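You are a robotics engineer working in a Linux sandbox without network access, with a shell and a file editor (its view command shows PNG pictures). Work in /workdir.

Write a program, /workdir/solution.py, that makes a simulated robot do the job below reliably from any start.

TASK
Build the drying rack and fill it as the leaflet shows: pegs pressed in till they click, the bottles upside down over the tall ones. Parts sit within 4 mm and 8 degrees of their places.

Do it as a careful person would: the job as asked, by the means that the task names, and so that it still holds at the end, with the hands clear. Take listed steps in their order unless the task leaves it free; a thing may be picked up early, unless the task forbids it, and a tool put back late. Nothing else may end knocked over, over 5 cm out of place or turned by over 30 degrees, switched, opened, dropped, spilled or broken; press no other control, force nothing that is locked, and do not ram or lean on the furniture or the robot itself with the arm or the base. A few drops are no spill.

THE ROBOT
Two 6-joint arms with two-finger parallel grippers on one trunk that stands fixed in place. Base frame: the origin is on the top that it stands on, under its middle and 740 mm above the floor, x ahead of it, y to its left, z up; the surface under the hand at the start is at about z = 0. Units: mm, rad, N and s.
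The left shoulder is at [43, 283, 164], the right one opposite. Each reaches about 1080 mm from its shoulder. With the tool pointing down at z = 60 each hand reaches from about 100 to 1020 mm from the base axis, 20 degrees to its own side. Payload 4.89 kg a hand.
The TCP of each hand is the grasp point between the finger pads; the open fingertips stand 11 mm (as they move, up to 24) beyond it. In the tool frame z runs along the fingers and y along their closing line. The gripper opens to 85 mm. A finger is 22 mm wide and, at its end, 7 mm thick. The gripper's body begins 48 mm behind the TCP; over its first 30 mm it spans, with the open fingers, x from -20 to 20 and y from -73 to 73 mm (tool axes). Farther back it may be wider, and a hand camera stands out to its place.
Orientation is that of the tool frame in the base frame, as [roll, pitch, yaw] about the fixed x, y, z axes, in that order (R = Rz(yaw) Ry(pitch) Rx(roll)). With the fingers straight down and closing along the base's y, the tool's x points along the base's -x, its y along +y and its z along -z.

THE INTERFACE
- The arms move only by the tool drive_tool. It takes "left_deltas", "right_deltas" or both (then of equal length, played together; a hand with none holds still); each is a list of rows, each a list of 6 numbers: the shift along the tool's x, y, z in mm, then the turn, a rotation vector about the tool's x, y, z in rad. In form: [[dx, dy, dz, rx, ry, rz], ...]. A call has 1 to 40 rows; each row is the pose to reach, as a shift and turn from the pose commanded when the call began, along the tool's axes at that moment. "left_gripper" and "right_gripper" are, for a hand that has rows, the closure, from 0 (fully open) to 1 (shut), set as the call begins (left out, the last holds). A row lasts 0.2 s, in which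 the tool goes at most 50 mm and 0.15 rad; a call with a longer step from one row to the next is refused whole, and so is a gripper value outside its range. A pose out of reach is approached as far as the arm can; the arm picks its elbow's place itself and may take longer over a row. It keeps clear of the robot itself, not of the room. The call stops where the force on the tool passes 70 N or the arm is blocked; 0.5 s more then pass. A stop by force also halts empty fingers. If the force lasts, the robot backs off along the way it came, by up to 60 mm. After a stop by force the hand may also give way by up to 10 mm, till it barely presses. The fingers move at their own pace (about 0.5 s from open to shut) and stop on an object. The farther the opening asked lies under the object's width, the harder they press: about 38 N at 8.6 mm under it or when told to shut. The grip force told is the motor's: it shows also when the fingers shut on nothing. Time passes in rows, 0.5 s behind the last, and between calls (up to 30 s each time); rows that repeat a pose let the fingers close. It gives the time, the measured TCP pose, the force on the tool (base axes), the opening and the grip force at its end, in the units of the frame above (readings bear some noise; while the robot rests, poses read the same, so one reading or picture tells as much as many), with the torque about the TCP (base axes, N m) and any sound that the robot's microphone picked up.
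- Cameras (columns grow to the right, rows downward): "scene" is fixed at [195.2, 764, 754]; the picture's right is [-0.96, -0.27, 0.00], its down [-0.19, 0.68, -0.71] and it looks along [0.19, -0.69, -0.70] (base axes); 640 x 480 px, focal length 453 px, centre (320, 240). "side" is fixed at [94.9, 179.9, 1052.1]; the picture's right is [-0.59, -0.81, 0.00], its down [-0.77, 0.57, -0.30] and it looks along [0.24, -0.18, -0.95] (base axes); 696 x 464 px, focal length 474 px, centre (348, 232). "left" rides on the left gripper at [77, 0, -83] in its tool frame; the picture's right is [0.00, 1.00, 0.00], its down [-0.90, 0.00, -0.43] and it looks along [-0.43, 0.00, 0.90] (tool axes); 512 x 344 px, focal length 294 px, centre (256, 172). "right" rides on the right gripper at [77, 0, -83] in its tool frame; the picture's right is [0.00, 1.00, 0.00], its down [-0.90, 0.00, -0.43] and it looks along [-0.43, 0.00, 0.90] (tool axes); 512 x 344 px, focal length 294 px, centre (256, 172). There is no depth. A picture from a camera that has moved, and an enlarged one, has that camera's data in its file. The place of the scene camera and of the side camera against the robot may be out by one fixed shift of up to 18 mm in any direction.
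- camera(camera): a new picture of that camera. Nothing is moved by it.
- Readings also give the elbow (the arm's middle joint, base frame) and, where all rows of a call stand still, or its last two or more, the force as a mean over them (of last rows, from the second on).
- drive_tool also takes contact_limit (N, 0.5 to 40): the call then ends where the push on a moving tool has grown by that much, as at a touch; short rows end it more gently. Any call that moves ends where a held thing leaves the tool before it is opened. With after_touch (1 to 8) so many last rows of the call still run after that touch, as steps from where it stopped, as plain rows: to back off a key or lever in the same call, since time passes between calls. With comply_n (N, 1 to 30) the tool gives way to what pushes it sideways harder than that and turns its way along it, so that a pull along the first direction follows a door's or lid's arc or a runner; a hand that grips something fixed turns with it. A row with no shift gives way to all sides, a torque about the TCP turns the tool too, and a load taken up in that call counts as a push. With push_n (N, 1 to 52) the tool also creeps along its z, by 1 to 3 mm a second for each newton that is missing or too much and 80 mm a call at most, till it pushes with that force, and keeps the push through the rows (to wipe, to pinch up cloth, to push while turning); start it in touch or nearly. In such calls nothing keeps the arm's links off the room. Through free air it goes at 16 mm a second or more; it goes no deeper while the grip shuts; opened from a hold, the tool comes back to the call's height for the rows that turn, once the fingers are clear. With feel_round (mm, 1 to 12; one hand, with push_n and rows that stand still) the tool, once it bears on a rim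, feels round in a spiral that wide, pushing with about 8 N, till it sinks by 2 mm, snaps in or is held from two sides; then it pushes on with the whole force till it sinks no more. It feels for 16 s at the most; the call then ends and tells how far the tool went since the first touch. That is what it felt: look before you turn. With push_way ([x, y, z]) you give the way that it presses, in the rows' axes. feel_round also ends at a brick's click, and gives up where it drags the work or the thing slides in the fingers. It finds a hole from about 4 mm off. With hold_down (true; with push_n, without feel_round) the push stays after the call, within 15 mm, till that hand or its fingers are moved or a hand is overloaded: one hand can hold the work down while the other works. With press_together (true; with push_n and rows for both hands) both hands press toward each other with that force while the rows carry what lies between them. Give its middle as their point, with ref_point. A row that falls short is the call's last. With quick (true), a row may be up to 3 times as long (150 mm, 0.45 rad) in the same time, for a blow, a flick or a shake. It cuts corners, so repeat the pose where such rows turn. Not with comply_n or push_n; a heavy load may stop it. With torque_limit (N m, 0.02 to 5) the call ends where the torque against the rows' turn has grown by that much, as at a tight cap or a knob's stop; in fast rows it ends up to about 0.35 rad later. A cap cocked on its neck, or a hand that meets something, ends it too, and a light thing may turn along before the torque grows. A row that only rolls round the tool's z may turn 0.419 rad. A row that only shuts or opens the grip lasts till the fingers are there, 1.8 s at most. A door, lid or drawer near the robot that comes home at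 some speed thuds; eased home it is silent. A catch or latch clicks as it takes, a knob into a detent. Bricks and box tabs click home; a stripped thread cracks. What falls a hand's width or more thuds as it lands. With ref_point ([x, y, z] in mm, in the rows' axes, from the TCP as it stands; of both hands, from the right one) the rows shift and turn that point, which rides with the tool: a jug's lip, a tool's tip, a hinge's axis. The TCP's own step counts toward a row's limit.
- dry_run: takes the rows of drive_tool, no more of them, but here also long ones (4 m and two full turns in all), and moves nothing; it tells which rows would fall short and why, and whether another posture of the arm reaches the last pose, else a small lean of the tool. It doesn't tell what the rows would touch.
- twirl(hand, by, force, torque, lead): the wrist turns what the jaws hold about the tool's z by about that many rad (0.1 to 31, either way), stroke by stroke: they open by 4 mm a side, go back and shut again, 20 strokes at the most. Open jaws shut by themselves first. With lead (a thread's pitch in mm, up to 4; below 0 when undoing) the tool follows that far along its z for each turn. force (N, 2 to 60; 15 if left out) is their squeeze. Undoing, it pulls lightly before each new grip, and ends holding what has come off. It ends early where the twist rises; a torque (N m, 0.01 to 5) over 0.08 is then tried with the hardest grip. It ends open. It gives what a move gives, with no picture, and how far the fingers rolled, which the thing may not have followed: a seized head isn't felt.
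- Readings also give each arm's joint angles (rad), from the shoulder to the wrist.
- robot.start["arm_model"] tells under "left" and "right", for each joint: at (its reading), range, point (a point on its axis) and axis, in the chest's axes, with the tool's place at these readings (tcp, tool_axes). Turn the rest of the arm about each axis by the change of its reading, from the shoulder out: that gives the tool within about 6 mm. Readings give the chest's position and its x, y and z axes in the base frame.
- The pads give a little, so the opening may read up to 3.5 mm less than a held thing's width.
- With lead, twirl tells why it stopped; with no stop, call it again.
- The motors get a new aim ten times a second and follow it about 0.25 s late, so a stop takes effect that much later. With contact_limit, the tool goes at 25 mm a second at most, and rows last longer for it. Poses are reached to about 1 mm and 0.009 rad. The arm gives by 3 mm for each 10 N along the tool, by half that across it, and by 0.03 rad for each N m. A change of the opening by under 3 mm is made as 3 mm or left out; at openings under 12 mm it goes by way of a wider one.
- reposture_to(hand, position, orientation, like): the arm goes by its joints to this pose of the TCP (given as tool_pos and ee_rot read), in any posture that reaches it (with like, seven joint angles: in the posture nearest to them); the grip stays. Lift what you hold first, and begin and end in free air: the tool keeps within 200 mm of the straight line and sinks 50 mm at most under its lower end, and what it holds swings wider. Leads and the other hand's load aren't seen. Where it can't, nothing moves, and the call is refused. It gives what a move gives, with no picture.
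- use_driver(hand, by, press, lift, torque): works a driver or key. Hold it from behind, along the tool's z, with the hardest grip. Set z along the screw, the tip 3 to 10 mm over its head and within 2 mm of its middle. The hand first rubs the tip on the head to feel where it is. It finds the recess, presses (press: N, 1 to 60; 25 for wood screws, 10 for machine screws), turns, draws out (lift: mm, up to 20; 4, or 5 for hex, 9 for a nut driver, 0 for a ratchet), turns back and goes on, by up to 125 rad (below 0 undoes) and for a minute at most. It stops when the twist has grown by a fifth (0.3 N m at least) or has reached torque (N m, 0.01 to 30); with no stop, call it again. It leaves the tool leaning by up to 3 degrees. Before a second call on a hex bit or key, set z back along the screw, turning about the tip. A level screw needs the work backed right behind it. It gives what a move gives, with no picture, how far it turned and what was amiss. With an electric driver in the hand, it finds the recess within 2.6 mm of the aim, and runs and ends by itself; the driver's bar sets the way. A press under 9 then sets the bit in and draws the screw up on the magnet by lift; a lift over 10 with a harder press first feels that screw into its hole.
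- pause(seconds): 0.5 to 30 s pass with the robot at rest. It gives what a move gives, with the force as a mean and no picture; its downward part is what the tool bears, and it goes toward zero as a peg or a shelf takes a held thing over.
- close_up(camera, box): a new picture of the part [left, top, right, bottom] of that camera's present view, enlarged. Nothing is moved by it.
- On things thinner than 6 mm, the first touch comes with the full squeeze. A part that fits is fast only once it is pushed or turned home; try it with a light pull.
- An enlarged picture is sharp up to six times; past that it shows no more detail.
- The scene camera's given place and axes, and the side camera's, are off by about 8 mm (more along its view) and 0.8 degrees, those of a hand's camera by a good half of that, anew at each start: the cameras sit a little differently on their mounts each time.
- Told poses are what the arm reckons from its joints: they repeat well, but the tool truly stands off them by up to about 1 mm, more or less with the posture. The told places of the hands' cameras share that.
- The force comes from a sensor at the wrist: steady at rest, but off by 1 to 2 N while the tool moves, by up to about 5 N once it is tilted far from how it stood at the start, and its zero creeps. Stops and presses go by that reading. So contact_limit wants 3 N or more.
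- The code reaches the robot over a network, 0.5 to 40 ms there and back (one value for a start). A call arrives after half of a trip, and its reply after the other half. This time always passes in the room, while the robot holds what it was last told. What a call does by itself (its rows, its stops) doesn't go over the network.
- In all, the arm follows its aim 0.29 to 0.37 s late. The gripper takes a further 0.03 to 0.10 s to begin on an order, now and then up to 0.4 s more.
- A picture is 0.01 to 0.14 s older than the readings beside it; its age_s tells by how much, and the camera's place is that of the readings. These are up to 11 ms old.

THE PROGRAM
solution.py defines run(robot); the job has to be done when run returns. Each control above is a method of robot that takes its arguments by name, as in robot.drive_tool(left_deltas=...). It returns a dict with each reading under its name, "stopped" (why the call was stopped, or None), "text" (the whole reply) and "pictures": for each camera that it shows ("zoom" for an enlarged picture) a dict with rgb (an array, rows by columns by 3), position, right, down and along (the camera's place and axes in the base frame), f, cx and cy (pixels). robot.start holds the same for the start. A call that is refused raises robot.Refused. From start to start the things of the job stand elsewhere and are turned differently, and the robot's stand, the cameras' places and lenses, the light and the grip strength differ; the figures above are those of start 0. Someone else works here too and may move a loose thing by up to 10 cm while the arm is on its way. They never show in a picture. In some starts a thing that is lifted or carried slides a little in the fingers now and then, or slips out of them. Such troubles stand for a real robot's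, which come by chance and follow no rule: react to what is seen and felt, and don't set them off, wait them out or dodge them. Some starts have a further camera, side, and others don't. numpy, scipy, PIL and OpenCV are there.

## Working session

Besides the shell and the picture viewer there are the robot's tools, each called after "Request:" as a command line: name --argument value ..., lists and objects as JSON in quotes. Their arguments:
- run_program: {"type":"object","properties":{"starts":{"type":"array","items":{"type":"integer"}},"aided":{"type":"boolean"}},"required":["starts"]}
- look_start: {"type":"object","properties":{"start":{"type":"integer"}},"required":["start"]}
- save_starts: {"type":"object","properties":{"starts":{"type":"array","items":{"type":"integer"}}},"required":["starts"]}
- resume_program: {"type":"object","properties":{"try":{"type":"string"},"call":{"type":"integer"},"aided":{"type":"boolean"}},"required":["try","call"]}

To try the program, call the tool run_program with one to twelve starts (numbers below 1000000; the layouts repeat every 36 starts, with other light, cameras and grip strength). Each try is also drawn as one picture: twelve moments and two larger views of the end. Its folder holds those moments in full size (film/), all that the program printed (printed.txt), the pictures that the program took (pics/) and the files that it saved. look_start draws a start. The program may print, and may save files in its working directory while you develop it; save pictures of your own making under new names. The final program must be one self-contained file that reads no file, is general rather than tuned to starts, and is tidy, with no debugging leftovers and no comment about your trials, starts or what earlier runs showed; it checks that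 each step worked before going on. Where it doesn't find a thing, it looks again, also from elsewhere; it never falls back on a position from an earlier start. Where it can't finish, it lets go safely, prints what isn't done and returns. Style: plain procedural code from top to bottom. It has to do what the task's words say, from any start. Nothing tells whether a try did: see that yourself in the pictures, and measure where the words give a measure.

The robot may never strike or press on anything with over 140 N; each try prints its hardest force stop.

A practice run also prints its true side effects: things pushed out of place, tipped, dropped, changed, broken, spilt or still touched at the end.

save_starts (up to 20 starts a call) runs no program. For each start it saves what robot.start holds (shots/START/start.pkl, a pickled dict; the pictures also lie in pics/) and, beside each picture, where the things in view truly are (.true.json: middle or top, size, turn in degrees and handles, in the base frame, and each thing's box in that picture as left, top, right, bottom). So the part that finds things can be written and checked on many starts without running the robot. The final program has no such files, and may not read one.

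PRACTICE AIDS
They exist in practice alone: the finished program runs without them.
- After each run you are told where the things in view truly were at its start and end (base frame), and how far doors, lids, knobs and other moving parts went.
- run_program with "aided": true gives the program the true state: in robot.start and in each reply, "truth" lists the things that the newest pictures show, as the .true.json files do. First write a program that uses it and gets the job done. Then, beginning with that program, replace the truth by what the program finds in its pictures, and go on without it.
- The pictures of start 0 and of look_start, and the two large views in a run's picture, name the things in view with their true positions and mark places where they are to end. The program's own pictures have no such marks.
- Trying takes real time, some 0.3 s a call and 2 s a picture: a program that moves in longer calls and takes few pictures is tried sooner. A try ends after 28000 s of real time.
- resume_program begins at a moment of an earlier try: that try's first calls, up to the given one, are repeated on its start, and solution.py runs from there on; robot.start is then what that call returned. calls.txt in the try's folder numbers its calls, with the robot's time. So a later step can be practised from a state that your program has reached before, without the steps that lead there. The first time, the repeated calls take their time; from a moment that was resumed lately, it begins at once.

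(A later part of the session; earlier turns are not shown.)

```bash
cd /workdir; ls; ls dev; wc -l dev/p*.py; cat dev/p1_geometry.py
```

```text
dev
m.png
m2.png
montage.py
pics
runs
shots
solution.py
start0
truth.py
ba1.py
ba2.py
c24L.npy
cal24L.npy
cal8L.npy
col1.py
e1.py
e2.py
e3.py
e4.py
e5.py
kin0.py
off.py
p1_geometry.py
p2_motion.py
p3_vision.py
p4_finding.py
p5_planning.py
pix.py
rect.py
show.py
t1.py
t2.py
t3.py
t4.py
t5.py
t6.py
t7.py
t8.py
vs.py
  438 dev/p1_geometry.py
   89 dev/p2_motion.py
  239 dev/p3_vision.py
  184 dev/p4_finding.py
  224 dev/p5_planning.py
   14 dev/pix.py
 1188 total
"""Build the drying rack as the leaflet shows and fill it.

The hand cameras are calibrated on the sockets of the deck. Every part is then found by its colour and
outline, gripped, passed to the other hand if it has to be turned over, put in, and looked at again.
Lengths are in mm; poses are 4 x 4 matrices in the base frame.
"""
import functools
import itertools

import cv2
import numpy as np
from scipy.optimize import least_squares
from scipy.spatial.transform import Rotation

X, Y, Z = np.eye(3)
HANDS = ("left", "right")
OTHER = {"left": "right", "right": "left"}

# Parts as (height, radius) outlines about the axis that points up in the finished rack.
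OUTLINES = {
    "green peg": [(0, 2.7), (1, 3.6), (8, 3.6), (8, 6.1), (80, 6.1), (86, 3.5)],
    "yellow peg": [(0, 2.7), (1, 3.6), (8, 3.6), (8, 6.5), (42, 6.4), (48, 3.6)],
    "holder": [(0, 16.5), (62, 16.5)],
    "collar": [(0, 19.7), (18, 19.7), (18, 16.2), (0, 16.2), (0, 19.7)],
    "seal": [(0, 19.7), (6, 19.7), (6, 14.3), (0, 14.3), (0, 19.7)],
    "bottle": [(0, 16.0), (14, 16.0), (18, 19.6), (24, 22.0), (109, 22.0), (112, 19.5)],
    "brush": [(0, 8.0), (85, 8.0), (85, 10.7), (124, 10.9), (128, 2.0)],
}
LENGTH = {kind: max(h for h, _ in outline) for kind, outline in OUTLINES.items()}
RADIUS = {kind: max(r for _, r in outline) for kind, outline in OUTLINES.items()}
RINGS = ("collar", "seal")
BRISTLES = 84.0
MOUTHS = {"bottle": (-1, 12.5), "holder": (1, 14.5)}
SOCKET = [(0, 7.75), (7.8, 7.75)]

# For each kind of part: the width that the fingers meet, how far under it they are sent, the heights between
# which they may bear, how much of that they must cover, and how far the part is lowered straight into place.
WIDTH = {"deck": 8.4, "green peg": 12.2, "yellow peg": 13.0, "holder": 33.0, "collar": 39.4, "seal": 39.4,
         "bottle": 44.0, "brush": 21.5}
SQUEEZE = {"deck": 9, "green peg": 13, "yellow peg": 13, "holder": 7, "collar": 7, "seal": 4, "bottle": 7, "brush": 7}
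SHANK = {"green peg": (9, 80), "yellow peg": (8, 42), "holder": (0, 62), "collar": (0, 18), "seal": (0, 6),
         "bottle": (24, 109), "brush": (86, 124)}
LEAST_BITE = {"green peg": 8, "yellow peg": 6, "holder": 12, "collar": 8, "seal": 3.5, "bottle": 12, "brush": 15}
LEAD_IN = {"deck": 30, "green peg": 25, "yellow peg": 25, "holder": 25, "collar": 62, "seal": 62, "bottle": 100,
           "brush": 75}

# The deck, from the middle of its upper face, with x toward the green row.
DECK_HALF = (71.5, 111.5)
DECK_THICKNESS = 5.6
SOCKET_HEIGHT = 7.8
YELLOW_SOCKETS = [(-42, 81), (-42, 27), (-42, -27), (-42, -81)]
GREEN_SOCKETS = [(40, 84), (40, 26), (40, -32)]
HOLDER_SEAT = (40, -85)
TAB = ((-6, 2.4), (-22, 22), (0, 30.4))

# The tray, and the board that it is fixed on, from the middle of the tray at table level.
TRAY_HALF = (75.6, 115.5)
TRAY_RIM = 26.0
BOARD = ((-124, 183), (-405, 400), (0, 6))
STANDS = ([(-95, 195 + 55 * i, 10.7, 16) for i in range(4)] + [(-90, -170 - 55 * i, 10.7, 16) for i in range(3)]
          + [(62, -335, 13.5, 22)])
RAILS = [((-27, 17), (y - 12, y + 12), (6, 14)) for y in (-180, -255)]
CHOCKS = [((-83, 83), (-42, 42), (6, 16)), ((-42, 42), (-123, 123), (6, 16))]
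FURNITURE = [((410, 900), (-2000, 2000), (-100, 2000)), ((363, 900), (345, 2000), (305, 2000)),
             ((85, 900), (-2000, -620), (490, 2000)), ((85, 900), (-2000, 2000), (880, 2000))]
LEAFLET_MIDDLE, LEAFLET_FACING = (282, 0, 138), (-268, 0, 145)
ABOVE_THINGS = 135.0
BLOCKS = {"deck": (DECK_HALF, -2.5, 0), "tray": (TRAY_HALF, 6, TRAY_RIM), "leaflet": ((152, 210), -2, 0)}

# A colour lies within bounds on redness, yellowness and lightness: each row, ending in a constant, is above 0.
COLOURS = {
    "yellow": [(-18, 7, 0, -1.5), (0, 7, 0, -3.0), (15, 0, 0, 0.6)],
    "green": [(-12, 0, 0, -0.5), (3, 7, 0, -0.7)],
    "teal": [(-15, 0, 0, -1.7), (-3, -7, 0, 0.7)],
    "orange": [(15, -4.8, 0, -0.9), (-3, 9, 0, -3.3)],
    "pink": [(10, -4, 0, -0.9), (3, -9, 0, 3.3)],
    "blue": [(-8, -10, 0, 0.5), (25, -5, 0, 1.2), (0, 0, 5, -1.8)],
    "black": [(0, 0, -5, 2.8), (0, -7, -4, 3.9), (15, 0, 0, 1.0)],
    "white": [(0, -12, 0, 1.6), (0, 0, 4, -3.0), (20, 0, 0, 1.0)],
}
COLOUR = {"green peg": "green", "yellow peg": "yellow", "holder": "teal", "collar": "black", "seal": "orange",
          "bottle": "blue", "brush": "pink", "deck": "white", "tray": "teal", "leaflet": "white"}
WOOD = np.array([1.3, 1.0, 0.66])
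PICTURE = np.array([512.0, 344.0])
ROUND = np.array([(np.cos(a), np.sin(a), 0) for a in np.arange(24) * np.pi / 12])

# The right arm; the left one is its mirror image.
SHOULDER = np.array([60.0, -420.0, 164.0])
UPPER_ARM, FOREARM, SIDE_STEP, WRIST, TOOL = 425.0, 392.0, 134.0, 100.0, 242.0
JOINT_LOW = np.array([-2.9, -1.6, 0.25, -1.08, 0.3, -2.98])
JOINT_HIGH = np.array([2.9, 1.9, 2.8, 4.7, 2.8, 2.98])
JOINT_LEVERS = np.array([750.0, 750.0, 550.0, 330.0, 280.0, 110.0])
LIMB_RADII = np.array([60.0, 61.0, 52.0, 59.0, 42.0, 42.0, 42.0, 41.0])
FULL_GAP = 85.0
PARKED = [np.array([pan, -0.35, 1.85, 1.5, 1.57, 0.0]) for pan in (-0.35, -1.3, -2.5)]

job = {}


class Trouble(Exception):
    """A step has not worked out; it may be tried again."""


# ---------------------------------------------------------------- poses

def unit(v):
    return np.asarray(v, float) / np.linalg.norm(v, axis=-1, keepdims=True)


def frame(place, z=Z, x=X):
    """The pose at a place with this z axis, its x axis as near to x as can be."""
    z = unit(z)
    y = np.cross(z, x)
    y = unit(y if np.linalg.norm(y) > 1e-6 else np.cross(z, np.roll(x, 1)))
    pose = np.eye(4)
    pose[:3] = np.column_stack([np.cross(y, z), y, z, place])
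    return pose


def turn(vector, place=(0, 0, 0)):
    """The pose of a rotation vector and a place; also of many at once."""
    rotation = Rotation.from_rotvec(vector).as_matrix()
    pose = np.zeros(rotation.shape[:-2] + (4, 4))
    pose[..., :3, :3], pose[..., :3, 3], pose[..., 3, 3] = rotation, place, 1
    return pose


def shifted(pose, by):
    pose = np.array(pose)
    pose[..., :3, 3] += by
    return pose


def apply(pose, points):
    return np.asarray(points, float) @ np.swapaxes(pose[..., :3, :3], -1, -2) + pose[..., None, :3, 3]


def steps(start, ends):
    """The shifts and rotation vectors from one pose to others, along its own axes."""
    relative = np.linalg.inv(start) @ ends
    return relative[..., :3, 3], Rotation.from_matrix(relative[..., :3, :3]).as_rotvec()


def angle(a, b):
    return np.degrees(np.arccos(np.clip(np.dot(unit(a), unit(b)), -1, 1)))


def straight(start, end, step=45.0):
    """Poses on the straight way to the end pose."""
    shift, rotation = steps(start, end)
    count = int(max(np.linalg.norm(shift) / step, np.linalg.norm(rotation) / 0.14)) + 1
    shares = np.linspace(0, 1, count + 1)[1:, None]
    return start @ turn(shares * rotation, shares * shift)


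# ---------------------------------------------------------------- kinematics

def mirror(hand):
    return np.array([1.0, -1.0 if hand == "left" else 1.0, 1.0, 1.0])


def forward(hand, joints):
    """The tool pose, and the two ends of each limb from the base to the gripper."""
    q = [np.asarray(joints, float)[..., i, None] for i in range(6)]
    out, side = np.cos(q[0]) * X + np.sin(q[0]) * Y, np.cos(q[0]) * Y - np.sin(q[0]) * X
    shoulder = SHOULDER + 0 * out
    elbow = shoulder + UPPER_ARM * (np.sin(q[1]) * out + np.cos(q[1]) * Z)
    wrist = elbow + FOREARM * (np.sin(q[1] + q[2]) * out + np.cos(q[1] + q[2]) * Z)
    pitch = q[1] + q[2] - q[3]
    link = np.cos(pitch) * out - np.sin(pitch) * Z
    z = np.cos(q[4]) * side - np.sin(q[4]) * (np.cos(pitch) * Z + np.sin(pitch) * out)
    x = -np.cos(q[5]) * link - np.sin(q[5]) * np.cross(z, link)
    knee = wrist + SIDE_STEP * side
    hub = knee + WRIST * link
    pose = np.zeros(z.shape[:-1] + (4, 4))
    pose[..., :3, :], pose[..., 3, 3] = np.stack([x, np.cross(z, x), z, hub + TOOL * z], -1), 1
    limbs = [(shoulder - 160 * Z, shoulder + 8 * Z), (shoulder, shoulder + 150 * side),
             (shoulder + 138 * side, elbow + 138 * side), (elbow + 150 * side, elbow + 20 * side),
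             (elbow + 7 * side, wrist + 7 * side), (wrist - 12 * side, knee), (knee - 18 * link, hub),
             (hub - 18 * z, hub + 110 * z)]
    flip = mirror(hand)
    return pose * np.outer(flip, flip), np.stack([np.stack(ends, -2) for ends in limbs], -3) * flip[:3]


def inverse(hand, pose):
    """The joint angles for a tool pose with the elbow up; not a number where it is out of reach."""
    pose = pose * np.outer(mirror(hand), mirror(hand))
    x, z = pose[..., :3, 0], pose[..., :3, 2]
    hub = pose[..., :3, 3] - TOOL * z - SHOULDER
    with np.errstate(invalid="ignore"):
        pan = np.arctan2(hub[..., 1], hub[..., 0]) - np.arcsin(SIDE_STEP / np.hypot(hub[..., 0], hub[..., 1]))
        out = np.cos(pan)[..., None] * X + np.sin(pan)[..., None] * Y
        pitch = np.arctan2(-(z * out).sum(-1), -z[..., 2])
        link = np.cos(pitch)[..., None] * out - np.sin(pitch)[..., None] * Z
        wrist = hub - WRIST * link
        ahead, up = (wrist * out).sum(-1), wrist[..., 2]
        elbow = np.arccos((ahead ** 2 + up ** 2 - UPPER_ARM ** 2 - FOREARM ** 2) / (2 * UPPER_ARM * FOREARM))
        lift = np.arctan2(ahead, up) - np.arctan2(FOREARM * np.sin(elbow), UPPER_ARM + FOREARM * np.cos(elbow))
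        bend = (lift + elbow - pitch + 1.3) % (2 * np.pi) - 1.3
        swing = np.arccos((z * np.cross(Z, out)).sum(-1))
        roll = np.arctan2(-(x * np.cross(z, link)).sum(-1), -(x * link).sum(-1))
    return np.stack([pan, lift, elbow, bend, swing, roll], -1)


def in_range(joints):
    return ((joints > JOINT_LOW) & (joints < JOINT_HIGH)).all(-1)


def tool(hand):
    rotation = Rotation.from_euler("xyz", job["now"][hand + "_ee_rot"])
    return turn(rotation.as_rotvec(), job["now"][hand + "_tool_pos"])


def posture(hand):
    return np.delete(job["now"][hand + "_joint angles"], 2)


def gap(hand):
    return job["now"][hand + "_finger_gap"]


def fingertip(opening):
    """How far the fingertips stand beyond the TCP at this opening."""
    return np.sqrt(57.5 ** 2 - (opening / 2 - 5.7) ** 2) - 33.3


# ---------------------------------------------------------------- room for the arms

def box(pose, spans):
    """A solid as one row: middle, axes, half sizes, whether it is round, and the thickness of its skin."""
    spans = np.array(spans, float)
    return np.r_[apply(pose, [spans.mean(1)])[0], pose[:3, :3].T.ravel(), np.diff(spans)[:, 0] / 2, 0, 0]


def cylinder(start, end, radius, skin=0.0):
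    start, end = np.asarray(start, float), np.asarray(end, float)
    axes = frame(start, end - start)[:3, :3]
    return np.r_[(start + end) / 2, axes.T.ravel(), radius, radius, np.linalg.norm(end - start) / 2, 1, skin]


CAMERA = frame((77, 0, -83), (-0.4302, 0, 0.9028), Y)
MAST = [cylinder((0, 0, 0), (0, 0, 70), 48), box(np.eye(4), ((-105, 68), (-20, 20), (75, 105))),
        cylinder((0, 0, 97), (-170, 0, 870), 0, 20), cylinder((-170, 0, 800), (-170, 0, 930), 0, 70)]


def distances(points, solids):
    """The signed distance from each point to the nearest of the solids."""
    solids = np.array(solids).reshape(-1, 17)
    low, high = points.reshape(-1, 3).min(0), points.reshape(-1, 3).max(0)
    reach = (np.abs(solids[:, 3:12].reshape(-1, 3, 3)) * solids[:, 12:15, None]).sum(1) + solids[:, 16:] + 100
    solids = solids[((solids[:, :3] + reach > low) & (solids[:, :3] - reach < high)).all(1)].astype(np.float32)
    if not len(solids):
        return np.full(points.shape[:-1], 100.0)
    points = points.astype(np.float32)
    a, b, c = [np.abs(points @ solids[:, i:i + 3].T - (solids[:, :3] * solids[:, i:i + 3]).sum(1)) for i in (3, 6, 9)]
    is_round = solids[:, 15] > 0
    a = np.where(is_round, np.sqrt(a * a + b * b), a) - solids[:, 12]
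    b = np.where(is_round, np.float32(-1e3), b - solids[:, 13])
    c = c - solids[:, 14]
    outside = np.sqrt(np.maximum(a, 0) ** 2 + np.maximum(b, 0) ** 2 + np.maximum(c, 0) ** 2)
    return (outside + np.minimum(np.maximum(np.maximum(a, b), c), 0) - solids[:, 16]).min(-1)


def finger_boxes(opening):
    """The spans of the two pads and of the plates behind them, in the tool frame."""
    half, tip = opening / 2, fingertip(opening)
    return [((-width, width), sorted((side * (half + near), side * (half + far))), (tip - 40, tip - short))
            for side in (1, -1) for width, near, far, short in ((11, 0, 7.5, 0), (7.5, 7.5, 13, 4.5))]


@functools.lru_cache(64)
def hand_balls(opening):
    """Balls (x, y, z, radius) that cover the gripper and its camera, in the tool frame, without the fingers."""
    half, tip, shut = opening / 2, fingertip(opening), 1 - opening / FULL_GAP
    joint, crank = np.array([half + 24, tip - 52]), np.array([62 - 7 * shut, -87 + 24 * shut])
    knuckle, root = np.array([half + 8, tip - 47]), np.array([13, -77])
    balls = [(80, 0, -98, 22), (52, 0, -115, 10), (-42, 0, -92, 20), (-42, 0, -108, 20), (0, 0, -118, 40)]
    for side in (1, -1):
        balls += [(0, side * 14, -70, 22), (0, side * 28, -85, 20), (0, side * (half + 15), tip - 50, 13)]
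        balls += [(x, side * y, z, 9) for x in (-6, 6) for y, z in np.linspace(joint, crank, 4)]
        balls += [(x, side * y, z, 7) for x in (-11, 11) for y, z in np.linspace(knuckle, root, 3, endpoint=False)]
    return np.array(balls, float)


@functools.lru_cache(64)
def finger_points(opening):
    """Points along the edges and faces of the fingers, as balls without a radius."""
    points = []
    for across, thick, along in finger_boxes(opening):
        points += itertools.product(np.linspace(*across, 5), thick, [along[1]], [0])
        points += itertools.product(np.linspace(*across, 3), thick, along[1] - np.array([5, 12, 22, 34]), [0])
    return np.array(points)


def part_balls(thing):
    """Balls that cover a part, in its own frame."""
    if thing["kind"] == "deck":
        return np.array([(x, y, 0, 14) for x in np.linspace(-62, 62, 5) for y in np.linspace(-102, 102, 8)])
    length, radius = LENGTH[thing["kind"]], RADIUS[thing["kind"]]
    end = max(length / 2 - 0.6 * radius, 0)
    return np.array([(0, 0, z, 1.1 * radius) for z in np.linspace(-end, end, int(length / radius) + 1)])


def part_solids(thing):
    pose = thing["pose"]
    if thing["kind"] == "deck":
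        studs = [(x, y, 8.0) for x, y in YELLOW_SOCKETS + GREEN_SOCKETS] + [HOLDER_SEAT + (21.0,)]
        return ([box(pose, [(-h, h) for h in DECK_HALF] + [(-DECK_THICKNESS, 0)]),
                 box(pose, TAB)]
                + [cylinder(*apply(pose, [(x, y, 0), (x, y, SOCKET_HEIGHT)]), r) for x, y, r in studs])
    if thing["kind"] == "tray":
        x, y = TRAY_HALF
        walls = [((-x, x), sorted((s * y, s * (y - 3)))) for s in (1, -1)]
        walls += [(sorted((s * x, s * (x - 3))), (-y, y)) for s in (1, -1)]
        return [box(pose, wall + ((6, TRAY_RIM),)) for wall in walls] + [box(pose, ((-x, x), (-y, y), (6, 12)))]
    if thing["kind"] == "leaflet":
        return [box(pose, [(-h - 3, h + 3) for h in BLOCKS["leaflet"][0]] + [(-130, 2)])]
    half = LENGTH[thing["kind"]] / 2
    return [cylinder(*apply(pose, [(0, 0, -half), (0, 0, half)]), RADIUS[thing["kind"]])]


def room_solids(but=None):
    """All that stands on the table, and the furniture."""
    return job["fixtures"] + [solid for thing in job["things"] if thing is not but for solid in part_solids(thing)]


def gripper_solids(pose, opening):
    balls = hand_balls(opening)
    solids = [np.r_[middle, np.eye(3).ravel(), 0, 0, 0, 0, radius]
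              for middle, radius in zip(apply(pose, balls[:, :3]), balls[:, 3])]
    return solids + [box(pose, spans) for spans in finger_boxes(opening)]


def limb_distances(points, ends):
    """The distance of points to the middle line of a limb, for many postures at once."""
    along = (ends[:, 1] - ends[:, 0])[:, None]
    offset = points - ends[:, :1]
    share = np.clip((offset * along).sum(-1) / (along * along).sum(-1), 0, 1)
    return np.linalg.norm(offset - share[..., None] * along, axis=-1)


def arm_balls(hand, joints, opening, load=None):
    """Balls that cover an arm in many postures: their middles and radii, the limb of each, and the limbs' ends."""
    pose, limbs = forward(hand, np.atleast_2d(joints))
    counts = (0, 3, 9, 3, 10, 4, 4, 4)
    groups = [hand_balls(opening), finger_points(opening)]
    if load is not None:
        balls = part_balls(load)
        groups.append(np.column_stack([apply(load["grip"], balls[:, :3]), balls[:, 3]]))
    middles = [np.linspace(limbs[:, i, 0], limbs[:, i, 1], count, axis=1) for i, count in enumerate(counts)]
    middles += [apply(pose, balls[:, :3]) for balls in groups]
    radii = np.concatenate([np.repeat(LIMB_RADII, counts)] + [balls[:, 3] for balls in groups])
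    limb = np.repeat(np.arange(len(middles)), [m.shape[1] for m in middles])
    return np.concatenate(middles, 1), radii, limb, limbs


def leeway(hand, joints, opening, room, other=None, load=None, travelling=False):
    """By how many mm each posture keeps its safe distances; below zero where it does not.

    The columns are for the room, the arm itself, the two groups of solids of the other arm, and the height.
    A travelling arm keeps wide of everything, and high enough to pass over any part, wherever that may be put.
    """
    points, radii, limb, limbs = arm_balls(hand, joints, opening, load)
    margin = np.where(limb < 8, 10.0, np.where(limb == 8, 4.0, 0.8)) + 8.0 * travelling
    margin[limb < 3] = 3.0
    free = np.full((len(points), 5), 100.0)
    free[:, 0] = (distances(points, room) - radii - margin).min(1)
    for own, first, safe in ((0, 4, 22), (1, 4, 24), (2, 5, 40), (4, 8, 20)):
        far = limb >= first
        apart = limb_distances(points[:, far], limbs[:, own]) - radii[far] - LIMB_RADII[own] - safe
        free[:, 1] = np.minimum(free[:, 1], apart.min(1))
    if other is not None:
        free[:, 2] = (distances(points, other[0]) - radii - 22).min(1)
        free[:, 3] = (distances(points, other[1]) - radii - np.where(limb < 8, 22, margin)).min(1)
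    if travelling:
        free[:, 4] = (points[..., 2] - radii)[:, limb > 3].min(1) - ABOVE_THINGS
    return free


def other_arm(hand, joints=None, opening=None):
    """The solids of the camera mast and the other arm; and, apart from them, of its gripper and its load."""
    other = OTHER[hand]
    pose, limbs = forward(other, posture(other) if joints is None else joints)
    gripper, load = gripper_solids(pose, opening or gap(other)), job["load"][other]
    if load is not None and opening is None:
        gripper += part_solids({"kind": load["kind"], "pose": pose @ load["grip"]})
    return MAST + [cylinder(*ends, 0, radius) for ends, radius in zip(limbs, LIMB_RADII)], gripper


def effort(start, joints):
    """About how many seconds it takes from one posture to others."""
    return np.linalg.norm((joints - start) * np.array([2.4, 2.0, 1.6, 1.4, 1.4, 1.3]), axis=-1)


def way_is_free(start, end, check):
    count = int(np.linalg.norm((end - start) * JOINT_LEVERS) / 18) + 2
    way = np.linspace(start, end, count)[1:]
    return all(check(way[first::4]).all() for first in (2, 0, 1, 3) if len(way) > first)


def find_way(hand, goal, opening):
    """Postures that lead an arm to the goal through free room, by two growing trees where need be; or None."""
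    start, room, other = posture(hand), room_solids(), other_arm(hand)

    def free_by(joints):
        return leeway(hand, joints, opening, room, other, job["load"][hand], travelling=True)

    ends = np.array([start, goal])
    slack = np.minimum(free_by(ends), 0) - 1

    def check(joints):
        away = np.linalg.norm((joints - ends[:, None]) * JOINT_LEVERS, axis=-1)[..., None]
        needed = slack[:, None] + np.maximum(away - 60, 0) * np.array([0.1, 0.03, 0.05, 0.1, 0.25])
        return (free_by(joints) >= np.minimum(needed.min(0), 0)).all(1)

    if way_is_free(start, goal, check):
        return [start, goal]
    random = job["random"]
    trees = [[(start, [start])], [(goal, [goal])]]
    for attempt in range(400):
        growing, facing = trees[attempt % 2], trees[1 - attempt % 2]
        aim = start + random.random() * (goal - start) + random.normal(size=6) * min(0.25 + attempt / 150, 1.0)
        node, way = min(growing, key=lambda entry: effort(entry[0], aim))
        aim = np.clip(node + (aim - node) * min(1, 1.5 / effort(node, aim)), JOINT_LOW, JOINT_HIGH)
        if not (check(aim[None])[0] and way_is_free(node, aim, check)):
            continue
        growing.append((aim, way + [aim]))
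        node, rest = min(facing, key=lambda entry: effort(entry[0], aim))
        if way_is_free(aim, node, check):
            way = (way + [aim] + rest[::-1])[::-1 if attempt % 2 else 1]
            short = [0]
            while short[-1] < len(way) - 1:
                short.append(next(i for i in range(len(way) - 1, short[-1], -1)
                                  if i == short[-1] + 1 or way_is_free(way[short[-1]], way[i], check)))
            return [way[i] for i in short]
    return None
```

```bash
cd /workdir; cat dev/p2_motion.py; cat dev/p3_vision.py
```

```text
# ---------------------------------------------------------------- moving

def drive(hand, poses, opening=None, **options):
    """Play poses as rows; tells why the call stopped, or None."""
    options[hand + "_deltas"] = np.hstack(steps(tool(hand), np.array(poses))).tolist()
    if opening is not None:
        options[hand + "_gripper"] = float(np.clip(1 - opening / FULL_GAP, 0, 1))
    job["now"] = job["robot"].drive_tool(**options)
    return job["now"]["stopped"]


def play(hand, poses, opening=None, settle=2):
    """Follow poses through free air, and make sure that the tool arrives."""
    poses = np.array(list(poses) + [poses[-1]] * settle)
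    first = 0
    while first < len(poses):
        too_far = np.linalg.norm(steps(tool(hand), poses[first:first + 40])[1], axis=1) > 2.9
        count = np.argmax(too_far) if too_far.any() else 40
        stopped = drive(hand, poses[first:first + count], opening)
        if stopped:
            raise Trouble(f"the {hand} arm was stopped: {stopped}")
        first += count
    shift, rotation = steps(tool(hand), poses[-1])
    if np.linalg.norm(shift) > 8 or np.linalg.norm(rotation) > 0.06:
        raise Trouble(f"the {hand} arm fell short of its goal")


def move(hand, pose, opening=None, step=45.0, settle=2):
    play(hand, straight(tool(hand), pose, step), opening, settle)


def follow(hand, way, opening):
    """Move an arm through postures, at the pace that the rows allow."""
    way = [inverse(hand, tool(hand))] + way[1:]
    fine = np.concatenate([np.linspace(a, b, int(effort(a, b) * 60) + 2) for a, b in zip(way, way[1:])])
    poses = forward(hand, fine)[0]
    shifts, rotations = steps(poses[:-1], poses[1:])
    pace = np.maximum(np.linalg.norm(shifts, axis=1) / 47, np.linalg.norm(rotations, axis=1) / 0.14)
    rows = np.r_[0, np.cumsum(np.maximum(pace, np.abs(np.diff(fine, axis=0)).max(1) / 0.2))]
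    marks = np.linspace(0, rows[-1], int(rows[-1]) + 2)[1:]
    play(hand, forward(hand, np.column_stack([np.interp(marks, rows, column) for column in fine.T]))[0], opening)


def travel(hand, goal, opening=None, may_park=True):
    """Bring an arm to a posture along a free way; the other arm is parked if it bars the way."""
    other, width = OTHER[hand], max(gap(hand), opening or 0)
    way = None
    if leeway(hand, goal, opening or width, [], other_arm(hand), job["load"][hand]).min() > -3:
        way = find_way(hand, goal, width)
    for parked in PARKED if may_park else ():
        if way is None and effort(posture(other), parked) > 0.1 and is_spared(hand, goal, parked, opening or width):
            way_out = find_way(other, parked, gap(other))
            if way_out is None:
                travel(hand, PARKED[0], may_park=False)
                travel(other, parked, may_park=False)
            else:
                follow(other, way_out, None)
            way = find_way(hand, goal, width)
    if way is None:
        raise Trouble(f"there is no free way for the {hand} arm")
    follow(hand, way, opening)


def is_spared(hand, joints, parked, opening):
    """Whether these postures of an arm keep clear of the other arm in its posture."""
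    return leeway(hand, joints, opening, [], other_arm(hand, parked), job["load"][hand])[:, 2:4].min() >= 0


def aside(hand, joints, opening):
    """A posture of the other arm that leaves room for these postures: its present one or a parked one; or None."""
    postures = [posture(OTHER[hand])] + PARKED
    return next((parked for parked in postures if is_spared(hand, joints, parked, opening)), None)


def go(hand, goal, opening, parked):
    """Bring the other arm to its posture, and then this one to its goal."""
    if effort(posture(OTHER[hand]), parked) > 0.1:
        travel(OTHER[hand], parked)
    travel(hand, goal, opening)


def set_gap(hand, opening):
    drive(hand, [tool(hand)] * 2, opening)


def creep(hand, pose, limit=6.0):
    """Move slowly to a pose or to a touch; tells how far the tool is still from the pose."""
    drive(hand, straight(tool(hand), pose, 4.0), contact_limit=limit)
    return np.linalg.norm(pose[:3, 3] - tool(hand)[:3, 3])


# ---------------------------------------------------------------- pictures

def close_up(hand, corner, size):
    """An enlarged part of a hand camera's picture."""
    area = [float(v) for v in np.r_[corner, np.add(corner, size)]]
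    return job["robot"].close_up(camera=hand, box=area)["pictures"]["zoom"]


def make_view(hand, shot, rgb):
    """A picture with its camera, and with the pixels marked that show the robot itself."""
    view = {"hand": hand, "rgb": rgb, "mount": frame(shot["position"], shot["along"], shot["right"]),
            "f": shot["f"], "centre": np.array([shot["cx"], shot["cy"]]) - 0.5, "maps": {},
            "smooth": cv2.GaussianBlur(rgb.astype(np.float32), (0, 0), 0.8)}
    eye, shapes = camera(view)[:3, 3], []
    for arm in HANDS:
        middles, radii, limb, limbs = arm_balls(arm, posture(arm), gap(arm))
        base = np.linspace(*limbs[0, 0], 5)
        for middle, radius in zip(np.r_[middles[0, limb < 9], base], np.r_[radii[limb < 9], [LIMB_RADII[0] + 12] * 5]):
            distance = np.linalg.norm(middle - eye)
            if distance > radius + 6:
                spread = (radius + 1) / np.sqrt(distance ** 2 - (radius + 1) ** 2)
                shapes.append(apply(frame(eye, middle - eye), 100 * (spread * ROUND + Z)))
        shapes += [corners(box(tool(arm), np.add(spans, (-1.2, 1.2)))) for spans in finger_boxes(gap(arm))]
    view["robot"] = paint(view, shapes + [corners(solid) for solid in MAST[:2]]) > 0
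    return view


def wide_view(hand):
    """All that a hand camera sees, at twice its resolution."""
    half = PICTURE / 2
    tiles = [[close_up(hand, half * (column, row), half) for column in (0, 1)] for row in (0, 1)]
    return make_view(hand, tiles[0][0], np.vstack([np.hstack([tile["rgb"] for tile in row]) for row in tiles]))


def near_view(hand, points, border=12.0):
    """A close picture of the place of some points."""
    lens = {"hand": hand, "mount": tool(hand) @ CAMERA, "f": job["focal"][hand], "centre": PICTURE / 2}
    pixels, scale = project(lens, points)
    low = np.clip(pixels.min(0) - border / scale.min(), 0, PICTURE)
    high = np.clip(pixels.max(0) + border / scale.min(), 0, PICTURE)
    size = PICTURE * np.clip(((high - low) / PICTURE).max(), 0.25, 1)
    shot = close_up(hand, np.clip((low + high - size) / 2, 0, PICTURE - size), size)
    return make_view(hand, shot, shot["rgb"])


def camera(view):
    return view["mount"] @ job["correction"][view["hand"]]


def project(view, points):
    """Where points appear in a view, and how many mm a pixel spans there."""
    local = apply(np.linalg.inv(camera(view)), points)
    scale = np.maximum(local[..., 2], 3.0) / view["f"]
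    return view["centre"] + local[..., :2] / scale[..., None], scale


def on_level(view, pixels, height):
    """The points at this height that appear at these pixels."""
    pose = camera(view)
    rays = ((np.asarray(pixels) - view["centre"]) / view["f"]) @ pose[:3, :2].T + pose[:3, 2]
    return pose[:3, 3] + rays * (height - pose[2, 3]) / np.minimum(rays[..., 2:], -0.02)


def corners(solid):
    """Points round a solid."""
    outer = np.r_[ROUND - Z, ROUND + Z] if solid[15] else np.array(list(itertools.product((-1, 1), repeat=3)))
    return solid[:3] + (outer * solid[12:15]) @ solid[3:12].reshape(3, 3)


def paint(view, shapes):
    """A mask of the pixels covered by convex shapes, each given by points."""
    mask, pose = np.zeros(view["rgb"].shape[:2], np.uint8), camera(view)
    for points in shapes:
        if ((points - pose[:3, 3]) @ pose[:3, 2]).mean() > 10:
            pixels = np.clip(project(view, points)[0], -2e4, 2e4)
            cv2.fillConvexPoly(mask, cv2.convexHull(np.int32(pixels * 8)), 1, cv2.LINE_8, 3)
    return mask


def sample(image, pixels):
    pixels = np.float32(pixels)
    return cv2.remap(image, pixels[..., 0], pixels[..., 1], cv2.INTER_LINEAR, borderMode=cv2.BORDER_REPLICATE)


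def colour_map(view, colour):
    """From 0 to 1, how surely each pixel has a colour."""
    if colour not in view["maps"]:
        red, green, blue = cv2.split(view["smooth"] * np.float32(job["balance"][view["hand"]]))
        total = red + green + blue + 12
        light = red / np.median(red[::4, ::4][~view["robot"][::4, ::4]] if not view["robot"].all() else red)
        redness, yellowness = (red - green) / total, (red + green - 2 * blue) / total
        bounds = [a * redness + b * yellowness + c * light + d for a, b, c, d in COLOURS[colour]]
        view["maps"][colour] = np.clip(np.min(bounds, 0) + 0.5, 0, 1)
    return view["maps"][colour]


# ---------------------------------------------------------------- outlines

def round_outline(outline, eye, spacing):
    """Points on the visible outline of a turned part, and the outward normals of its surface there."""
    profile = np.array(outline, float)
    bore = profile[:, 1].min() if np.array_equal(profile[0], profile[-1]) else 0.0
    outer = profile[:2] if bore else profile
    if not bore:
        profile = np.r_[[(profile[0, 0], 0)], profile, [(profile[-1, 0], 0)]]
    slopes = np.diff(profile, axis=0)
    normals = unit(slopes[:, ::-1] * (-1, 1))
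    away, bearing = np.hypot(*eye[:2]), np.arctan2(eye[1], eye[0])
    found = []
    for i, (start, slope, normal) in enumerate(zip(profile, slopes, normals)):
        level = normal @ start - normal[0] * eye[2]
        if abs(level) < abs(normal[1]) * away and start[1] > bore:
            count = int(np.linalg.norm(slope) / spacing)
            for place in start + slope * ((np.arange(count) + 0.5) / max(count, 1))[:, None]:
                found += [np.r_[place, normal, side * np.arccos(level / normal[1] / away)] for side in (1, -1)]
        if start[1] > 0 and slopes[i - 1, 1] * slope[0] > slopes[i - 1, 0] * slope[1]:
            turns = np.linspace(-np.pi, np.pi, int(2 * np.pi * start[1] / spacing) + 6, endpoint=False)
            sight = np.column_stack([np.full(len(turns), eye[2]), away * np.cos(turns)]) - start
            before, after = sight @ normals[i - 1], sight @ normal
            mixed = np.abs(after)[:, None] * normals[i - 1] + np.abs(before)[:, None] * normal
            found += [np.r_[start, unit(m), t] for m, t in zip(mixed[before * after < 0], turns[before * after < 0])]
    height, radius, up, out, around = np.array(found).reshape(-1, 5).T
    outward = np.column_stack([np.cos(around + bearing), np.sin(around + bearing), 0 * around])
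    points, normals = outward * radius[:, None] + np.outer(height, Z), outward * out[:, None] + np.outer(up, Z)
    reach = np.linspace(-1, 1, 61)[:, None] * np.hypot(outer[-1, 0], 2 * outer[:, 1].max())
    rays = (points + 0.6 * normals)[:, None] + reach * unit(eye - points)[:, None]
    across = np.hypot(rays[..., 0], rays[..., 1])
    clear = ~((across >= bore) & (across < np.interp(rays[..., 2], *outer.T, left=0, right=0))).any(1)
    return points[clear], normals[clear]


def flat_outline(half, low, high, eye, spacing):
    """Points on the outline of a flat block, short of its corners, and the outward normals there."""
    points, normals = [], []
    for (across, along), side in itertools.product(((0, 1), (1, 0)), (1, -1)):
        outward, lengthwise = side * np.eye(3)[across], np.eye(3)[along]
        middle = outward * half[across] + Z * (low if eye @ outward > half[across] else high)
        normal = unit(np.cross(lengthwise, eye - middle))
        for place in np.arange(12 - half[along], half[along] - 12, spacing):
            points.append(middle + place * lengthwise)
            normals.append(normal * np.sign(normal @ outward))
    return np.array(points), np.array(normals)


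def outlines(thing, eye):
    """The outlines of a thing as seen from a point of its own frame: points, normals and colour of each."""
    kind = thing["kind"]
    if kind in BLOCKS:
        found = [flat_outline(*BLOCKS[kind], eye, 6.0) + (COLOUR[kind],)]
        for colour, sockets in (("yellow", YELLOW_SOCKETS), ("green", GREEN_SOCKETS)) if kind == "deck" else ():
            for place in np.column_stack([sockets, np.zeros(len(sockets))]):
                points, normals = round_outline(SOCKET, eye - place, 2.5)
                found.append((points + place, normals, colour))
        return found
    foot = Z * LENGTH[kind] / 2
    points, normals = round_outline(OUTLINES[kind], eye + foot, 1.2 + LENGTH[kind] / 60)
    plain = points[:, 2] < (BRISTLES if kind == "brush" else np.inf)
    found = [(points[plain] - foot, normals[plain], COLOUR[kind]), (points[~plain] - foot, normals[~plain], None)]
    if kind in MOUTHS and eye[2] * MOUTHS[kind][0] > LENGTH[kind] / 2 + 0.4 * np.hypot(*eye[:2]):
        points = MOUTHS[kind][1] * ROUND + MOUTHS[kind][0] * foot
        normals = unit(np.cross(np.cross(Z, ROUND), eye - points))
        found.append((points, -normals * np.sign((normals * ROUND).sum(1))[:, None], None))
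    return found


def find_edges(thing, view, solids, reach):
    """Look across the outlines of a thing for edges, up to reach mm to either side.

    Gives the outline points that are in sight, their normals, how far outside of each the edge lies, how clear
    the edge is, and how well the colours fit on its two sides; and the share of the points that is in sight.
    """
    pose, eye = thing["pose"], camera(view)[:3, 3]
    parts = outlines(thing, apply(np.linalg.inv(pose), [eye])[0])
    points = apply(pose, np.concatenate([part[0] for part in parts]))
    normals = np.concatenate([part[1] for part in parts]) @ pose[:3, :3].T
    pixels, scale = project(view, points)
    seen = ((pixels > 4) & (pixels < np.array(view["rgb"].shape[1::-1]) - 5)).all(1)
    seen[seen] = ~view["robot"][tuple(np.int32(pixels[seen]).T[::-1])]
    if seen.any():
        rays = points[seen, None] + unit(eye - points[seen])[:, None] * np.geomspace(2, 170, 36)[:, None]
        seen[seen] = distances(rays, solids).min(1) > -1.0
    if seen.sum() < 6:
        return np.zeros((0, 3)), np.zeros((0, 3)), np.zeros(0), np.zeros(0), np.zeros(0), 0.0
    across = project(view, points + normals)[0] - pixels
    step = np.maximum(reach / 8, 0.6 * scale)
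    offsets = np.arange(-12, 13)
    lines = pixels[:, None] + (step[:, None] * offsets)[..., None] * across[:, None]
    rgb = sample(view["smooth"], lines)
    change = np.linalg.norm(rgb[:, 2:] - rgb[:, :-2], axis=-1) / (rgb[:, 1:-1].mean(-1) + 25)
    fits, first = np.full((len(points), 19), 0.6), 0
    for part, _, colour in parts:
        if colour and len(part):
            member = sample(colour_map(view, colour), lines[first:first + len(part)])
            inside, outside = np.maximum(member[:, :-6], member[:, 1:-5]), np.minimum(member[:, 6:], member[:, 5:-1])
            fits[first:first + len(part)] = inside * (1 - 0.8 * outside)
        first += len(part)
    peak = (change[:, 2:-2] >= change[:, 1:-3]) & (change[:, 2:-2] >= change[:, 3:-1])
    clear = change[:, 2:-2] / (change[:, 2:-2] + 0.12) * peak
    near = np.exp(-0.5 * (step[:, None] * offsets[3:-3] / np.maximum(reach, 2 * scale)[:, None]) ** 2)
    best, rows = np.argmax(clear * (fits + 0.2) * near, 1), np.arange(len(points))
    before, top, after = [change[rows, best + k] for k in (1, 2, 3)]
    outside = (best - 9 + np.clip((after - before) / (4 * top - 2 * before - 2 * after + 1e-6), -0.5, 0.5)) * step
    return points[seen], normals[seen], outside[seen], clear[rows, best][seen], fits[rows, best][seen], seen.mean()


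def fit(thing, views, reaches=(5, 3, 2, 1.2, 1.2), doubt=(30, 30, 4, 0.15), calibrating=False):
    """A copy of the thing, moved till its outlines lie on the edges in the views, with marks for that match.

    doubt tells how far it may be from its given pose: along x, y and z, and in angle. When calibrating, the
    camera of the views is corrected along with it. The marks are "match" and "in sight", from 0 to 1.
    """
    solids = [solid for solid in room_solids(but=thing) if solid[2] + solid[14] > 12 and thing["kind"] != "leaflet"]
    start, thing, hand = thing["pose"], dict(thing), views[0]["hand"]
    trust = 1 / np.r_[doubt[:3], doubt[3], doubt[3], 1.0, np.array([8, 8, 8, 0.03, 0.03, 0.03]) * (calibrating or 1e-6)]
    for reach in reaches:
        pose = thing["pose"]
        moved = np.r_[pose[:3, 3] - start[:3, 3], Rotation.from_matrix(pose[:3, :3] @ start[:3, :3].T).as_rotvec()]
        rows, gaps = [np.diag(trust)], [-trust * np.r_[moved, np.hstack(steps(np.eye(4), job["correction"][hand])) * calibrating]]
        marks = []
        for view in views:
            points, normals, outside, clear, fits, share = find_edges(thing, view, solids, reach)
            lens, blur = camera(view), 0.45 + 0.5 * project(view, pose[None, :3, 3])[1][0]
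            weight = np.sqrt(clear * (fits + 0.2) / (1 + (outside / (0.3 * reach + 0.5 * blur)) ** 2) / (len(points) + 30))
            weight *= 5 / blur
            slopes = [normals, np.cross(points - pose[:3, 3], normals),
                      -normals @ lens[:3, :3], -np.cross(points - lens[:3, 3], normals) @ lens[:3, :3]]
            rows.append(np.hstack(slopes) * weight[:, None])
            gaps.append(outside * weight)
            hits = np.minimum(clear / 0.4, 1) * (0.3 + 0.7 * np.minimum(fits / 0.6, 1)) * np.exp(-0.5 * (outside / blur) ** 2)
            marks.append((hits.sum() / (len(points) + 2), share))
        change = np.linalg.lstsq(np.vstack(rows), np.hstack(gaps), rcond=None)[0]
        thing["pose"] = turn(change[3:6], pose[:3, 3] + change[:3]) @ shifted(pose, -pose[:3, 3])
        if calibrating:
            job["correction"][hand] = job["correction"][hand] @ turn(change[9:], change[6:9])
    matches, shares = np.array(marks).T
    thing["match"], thing["in sight"] = matches @ shares / (shares.sum() + 1e-6), shares.max()
    return thing
```

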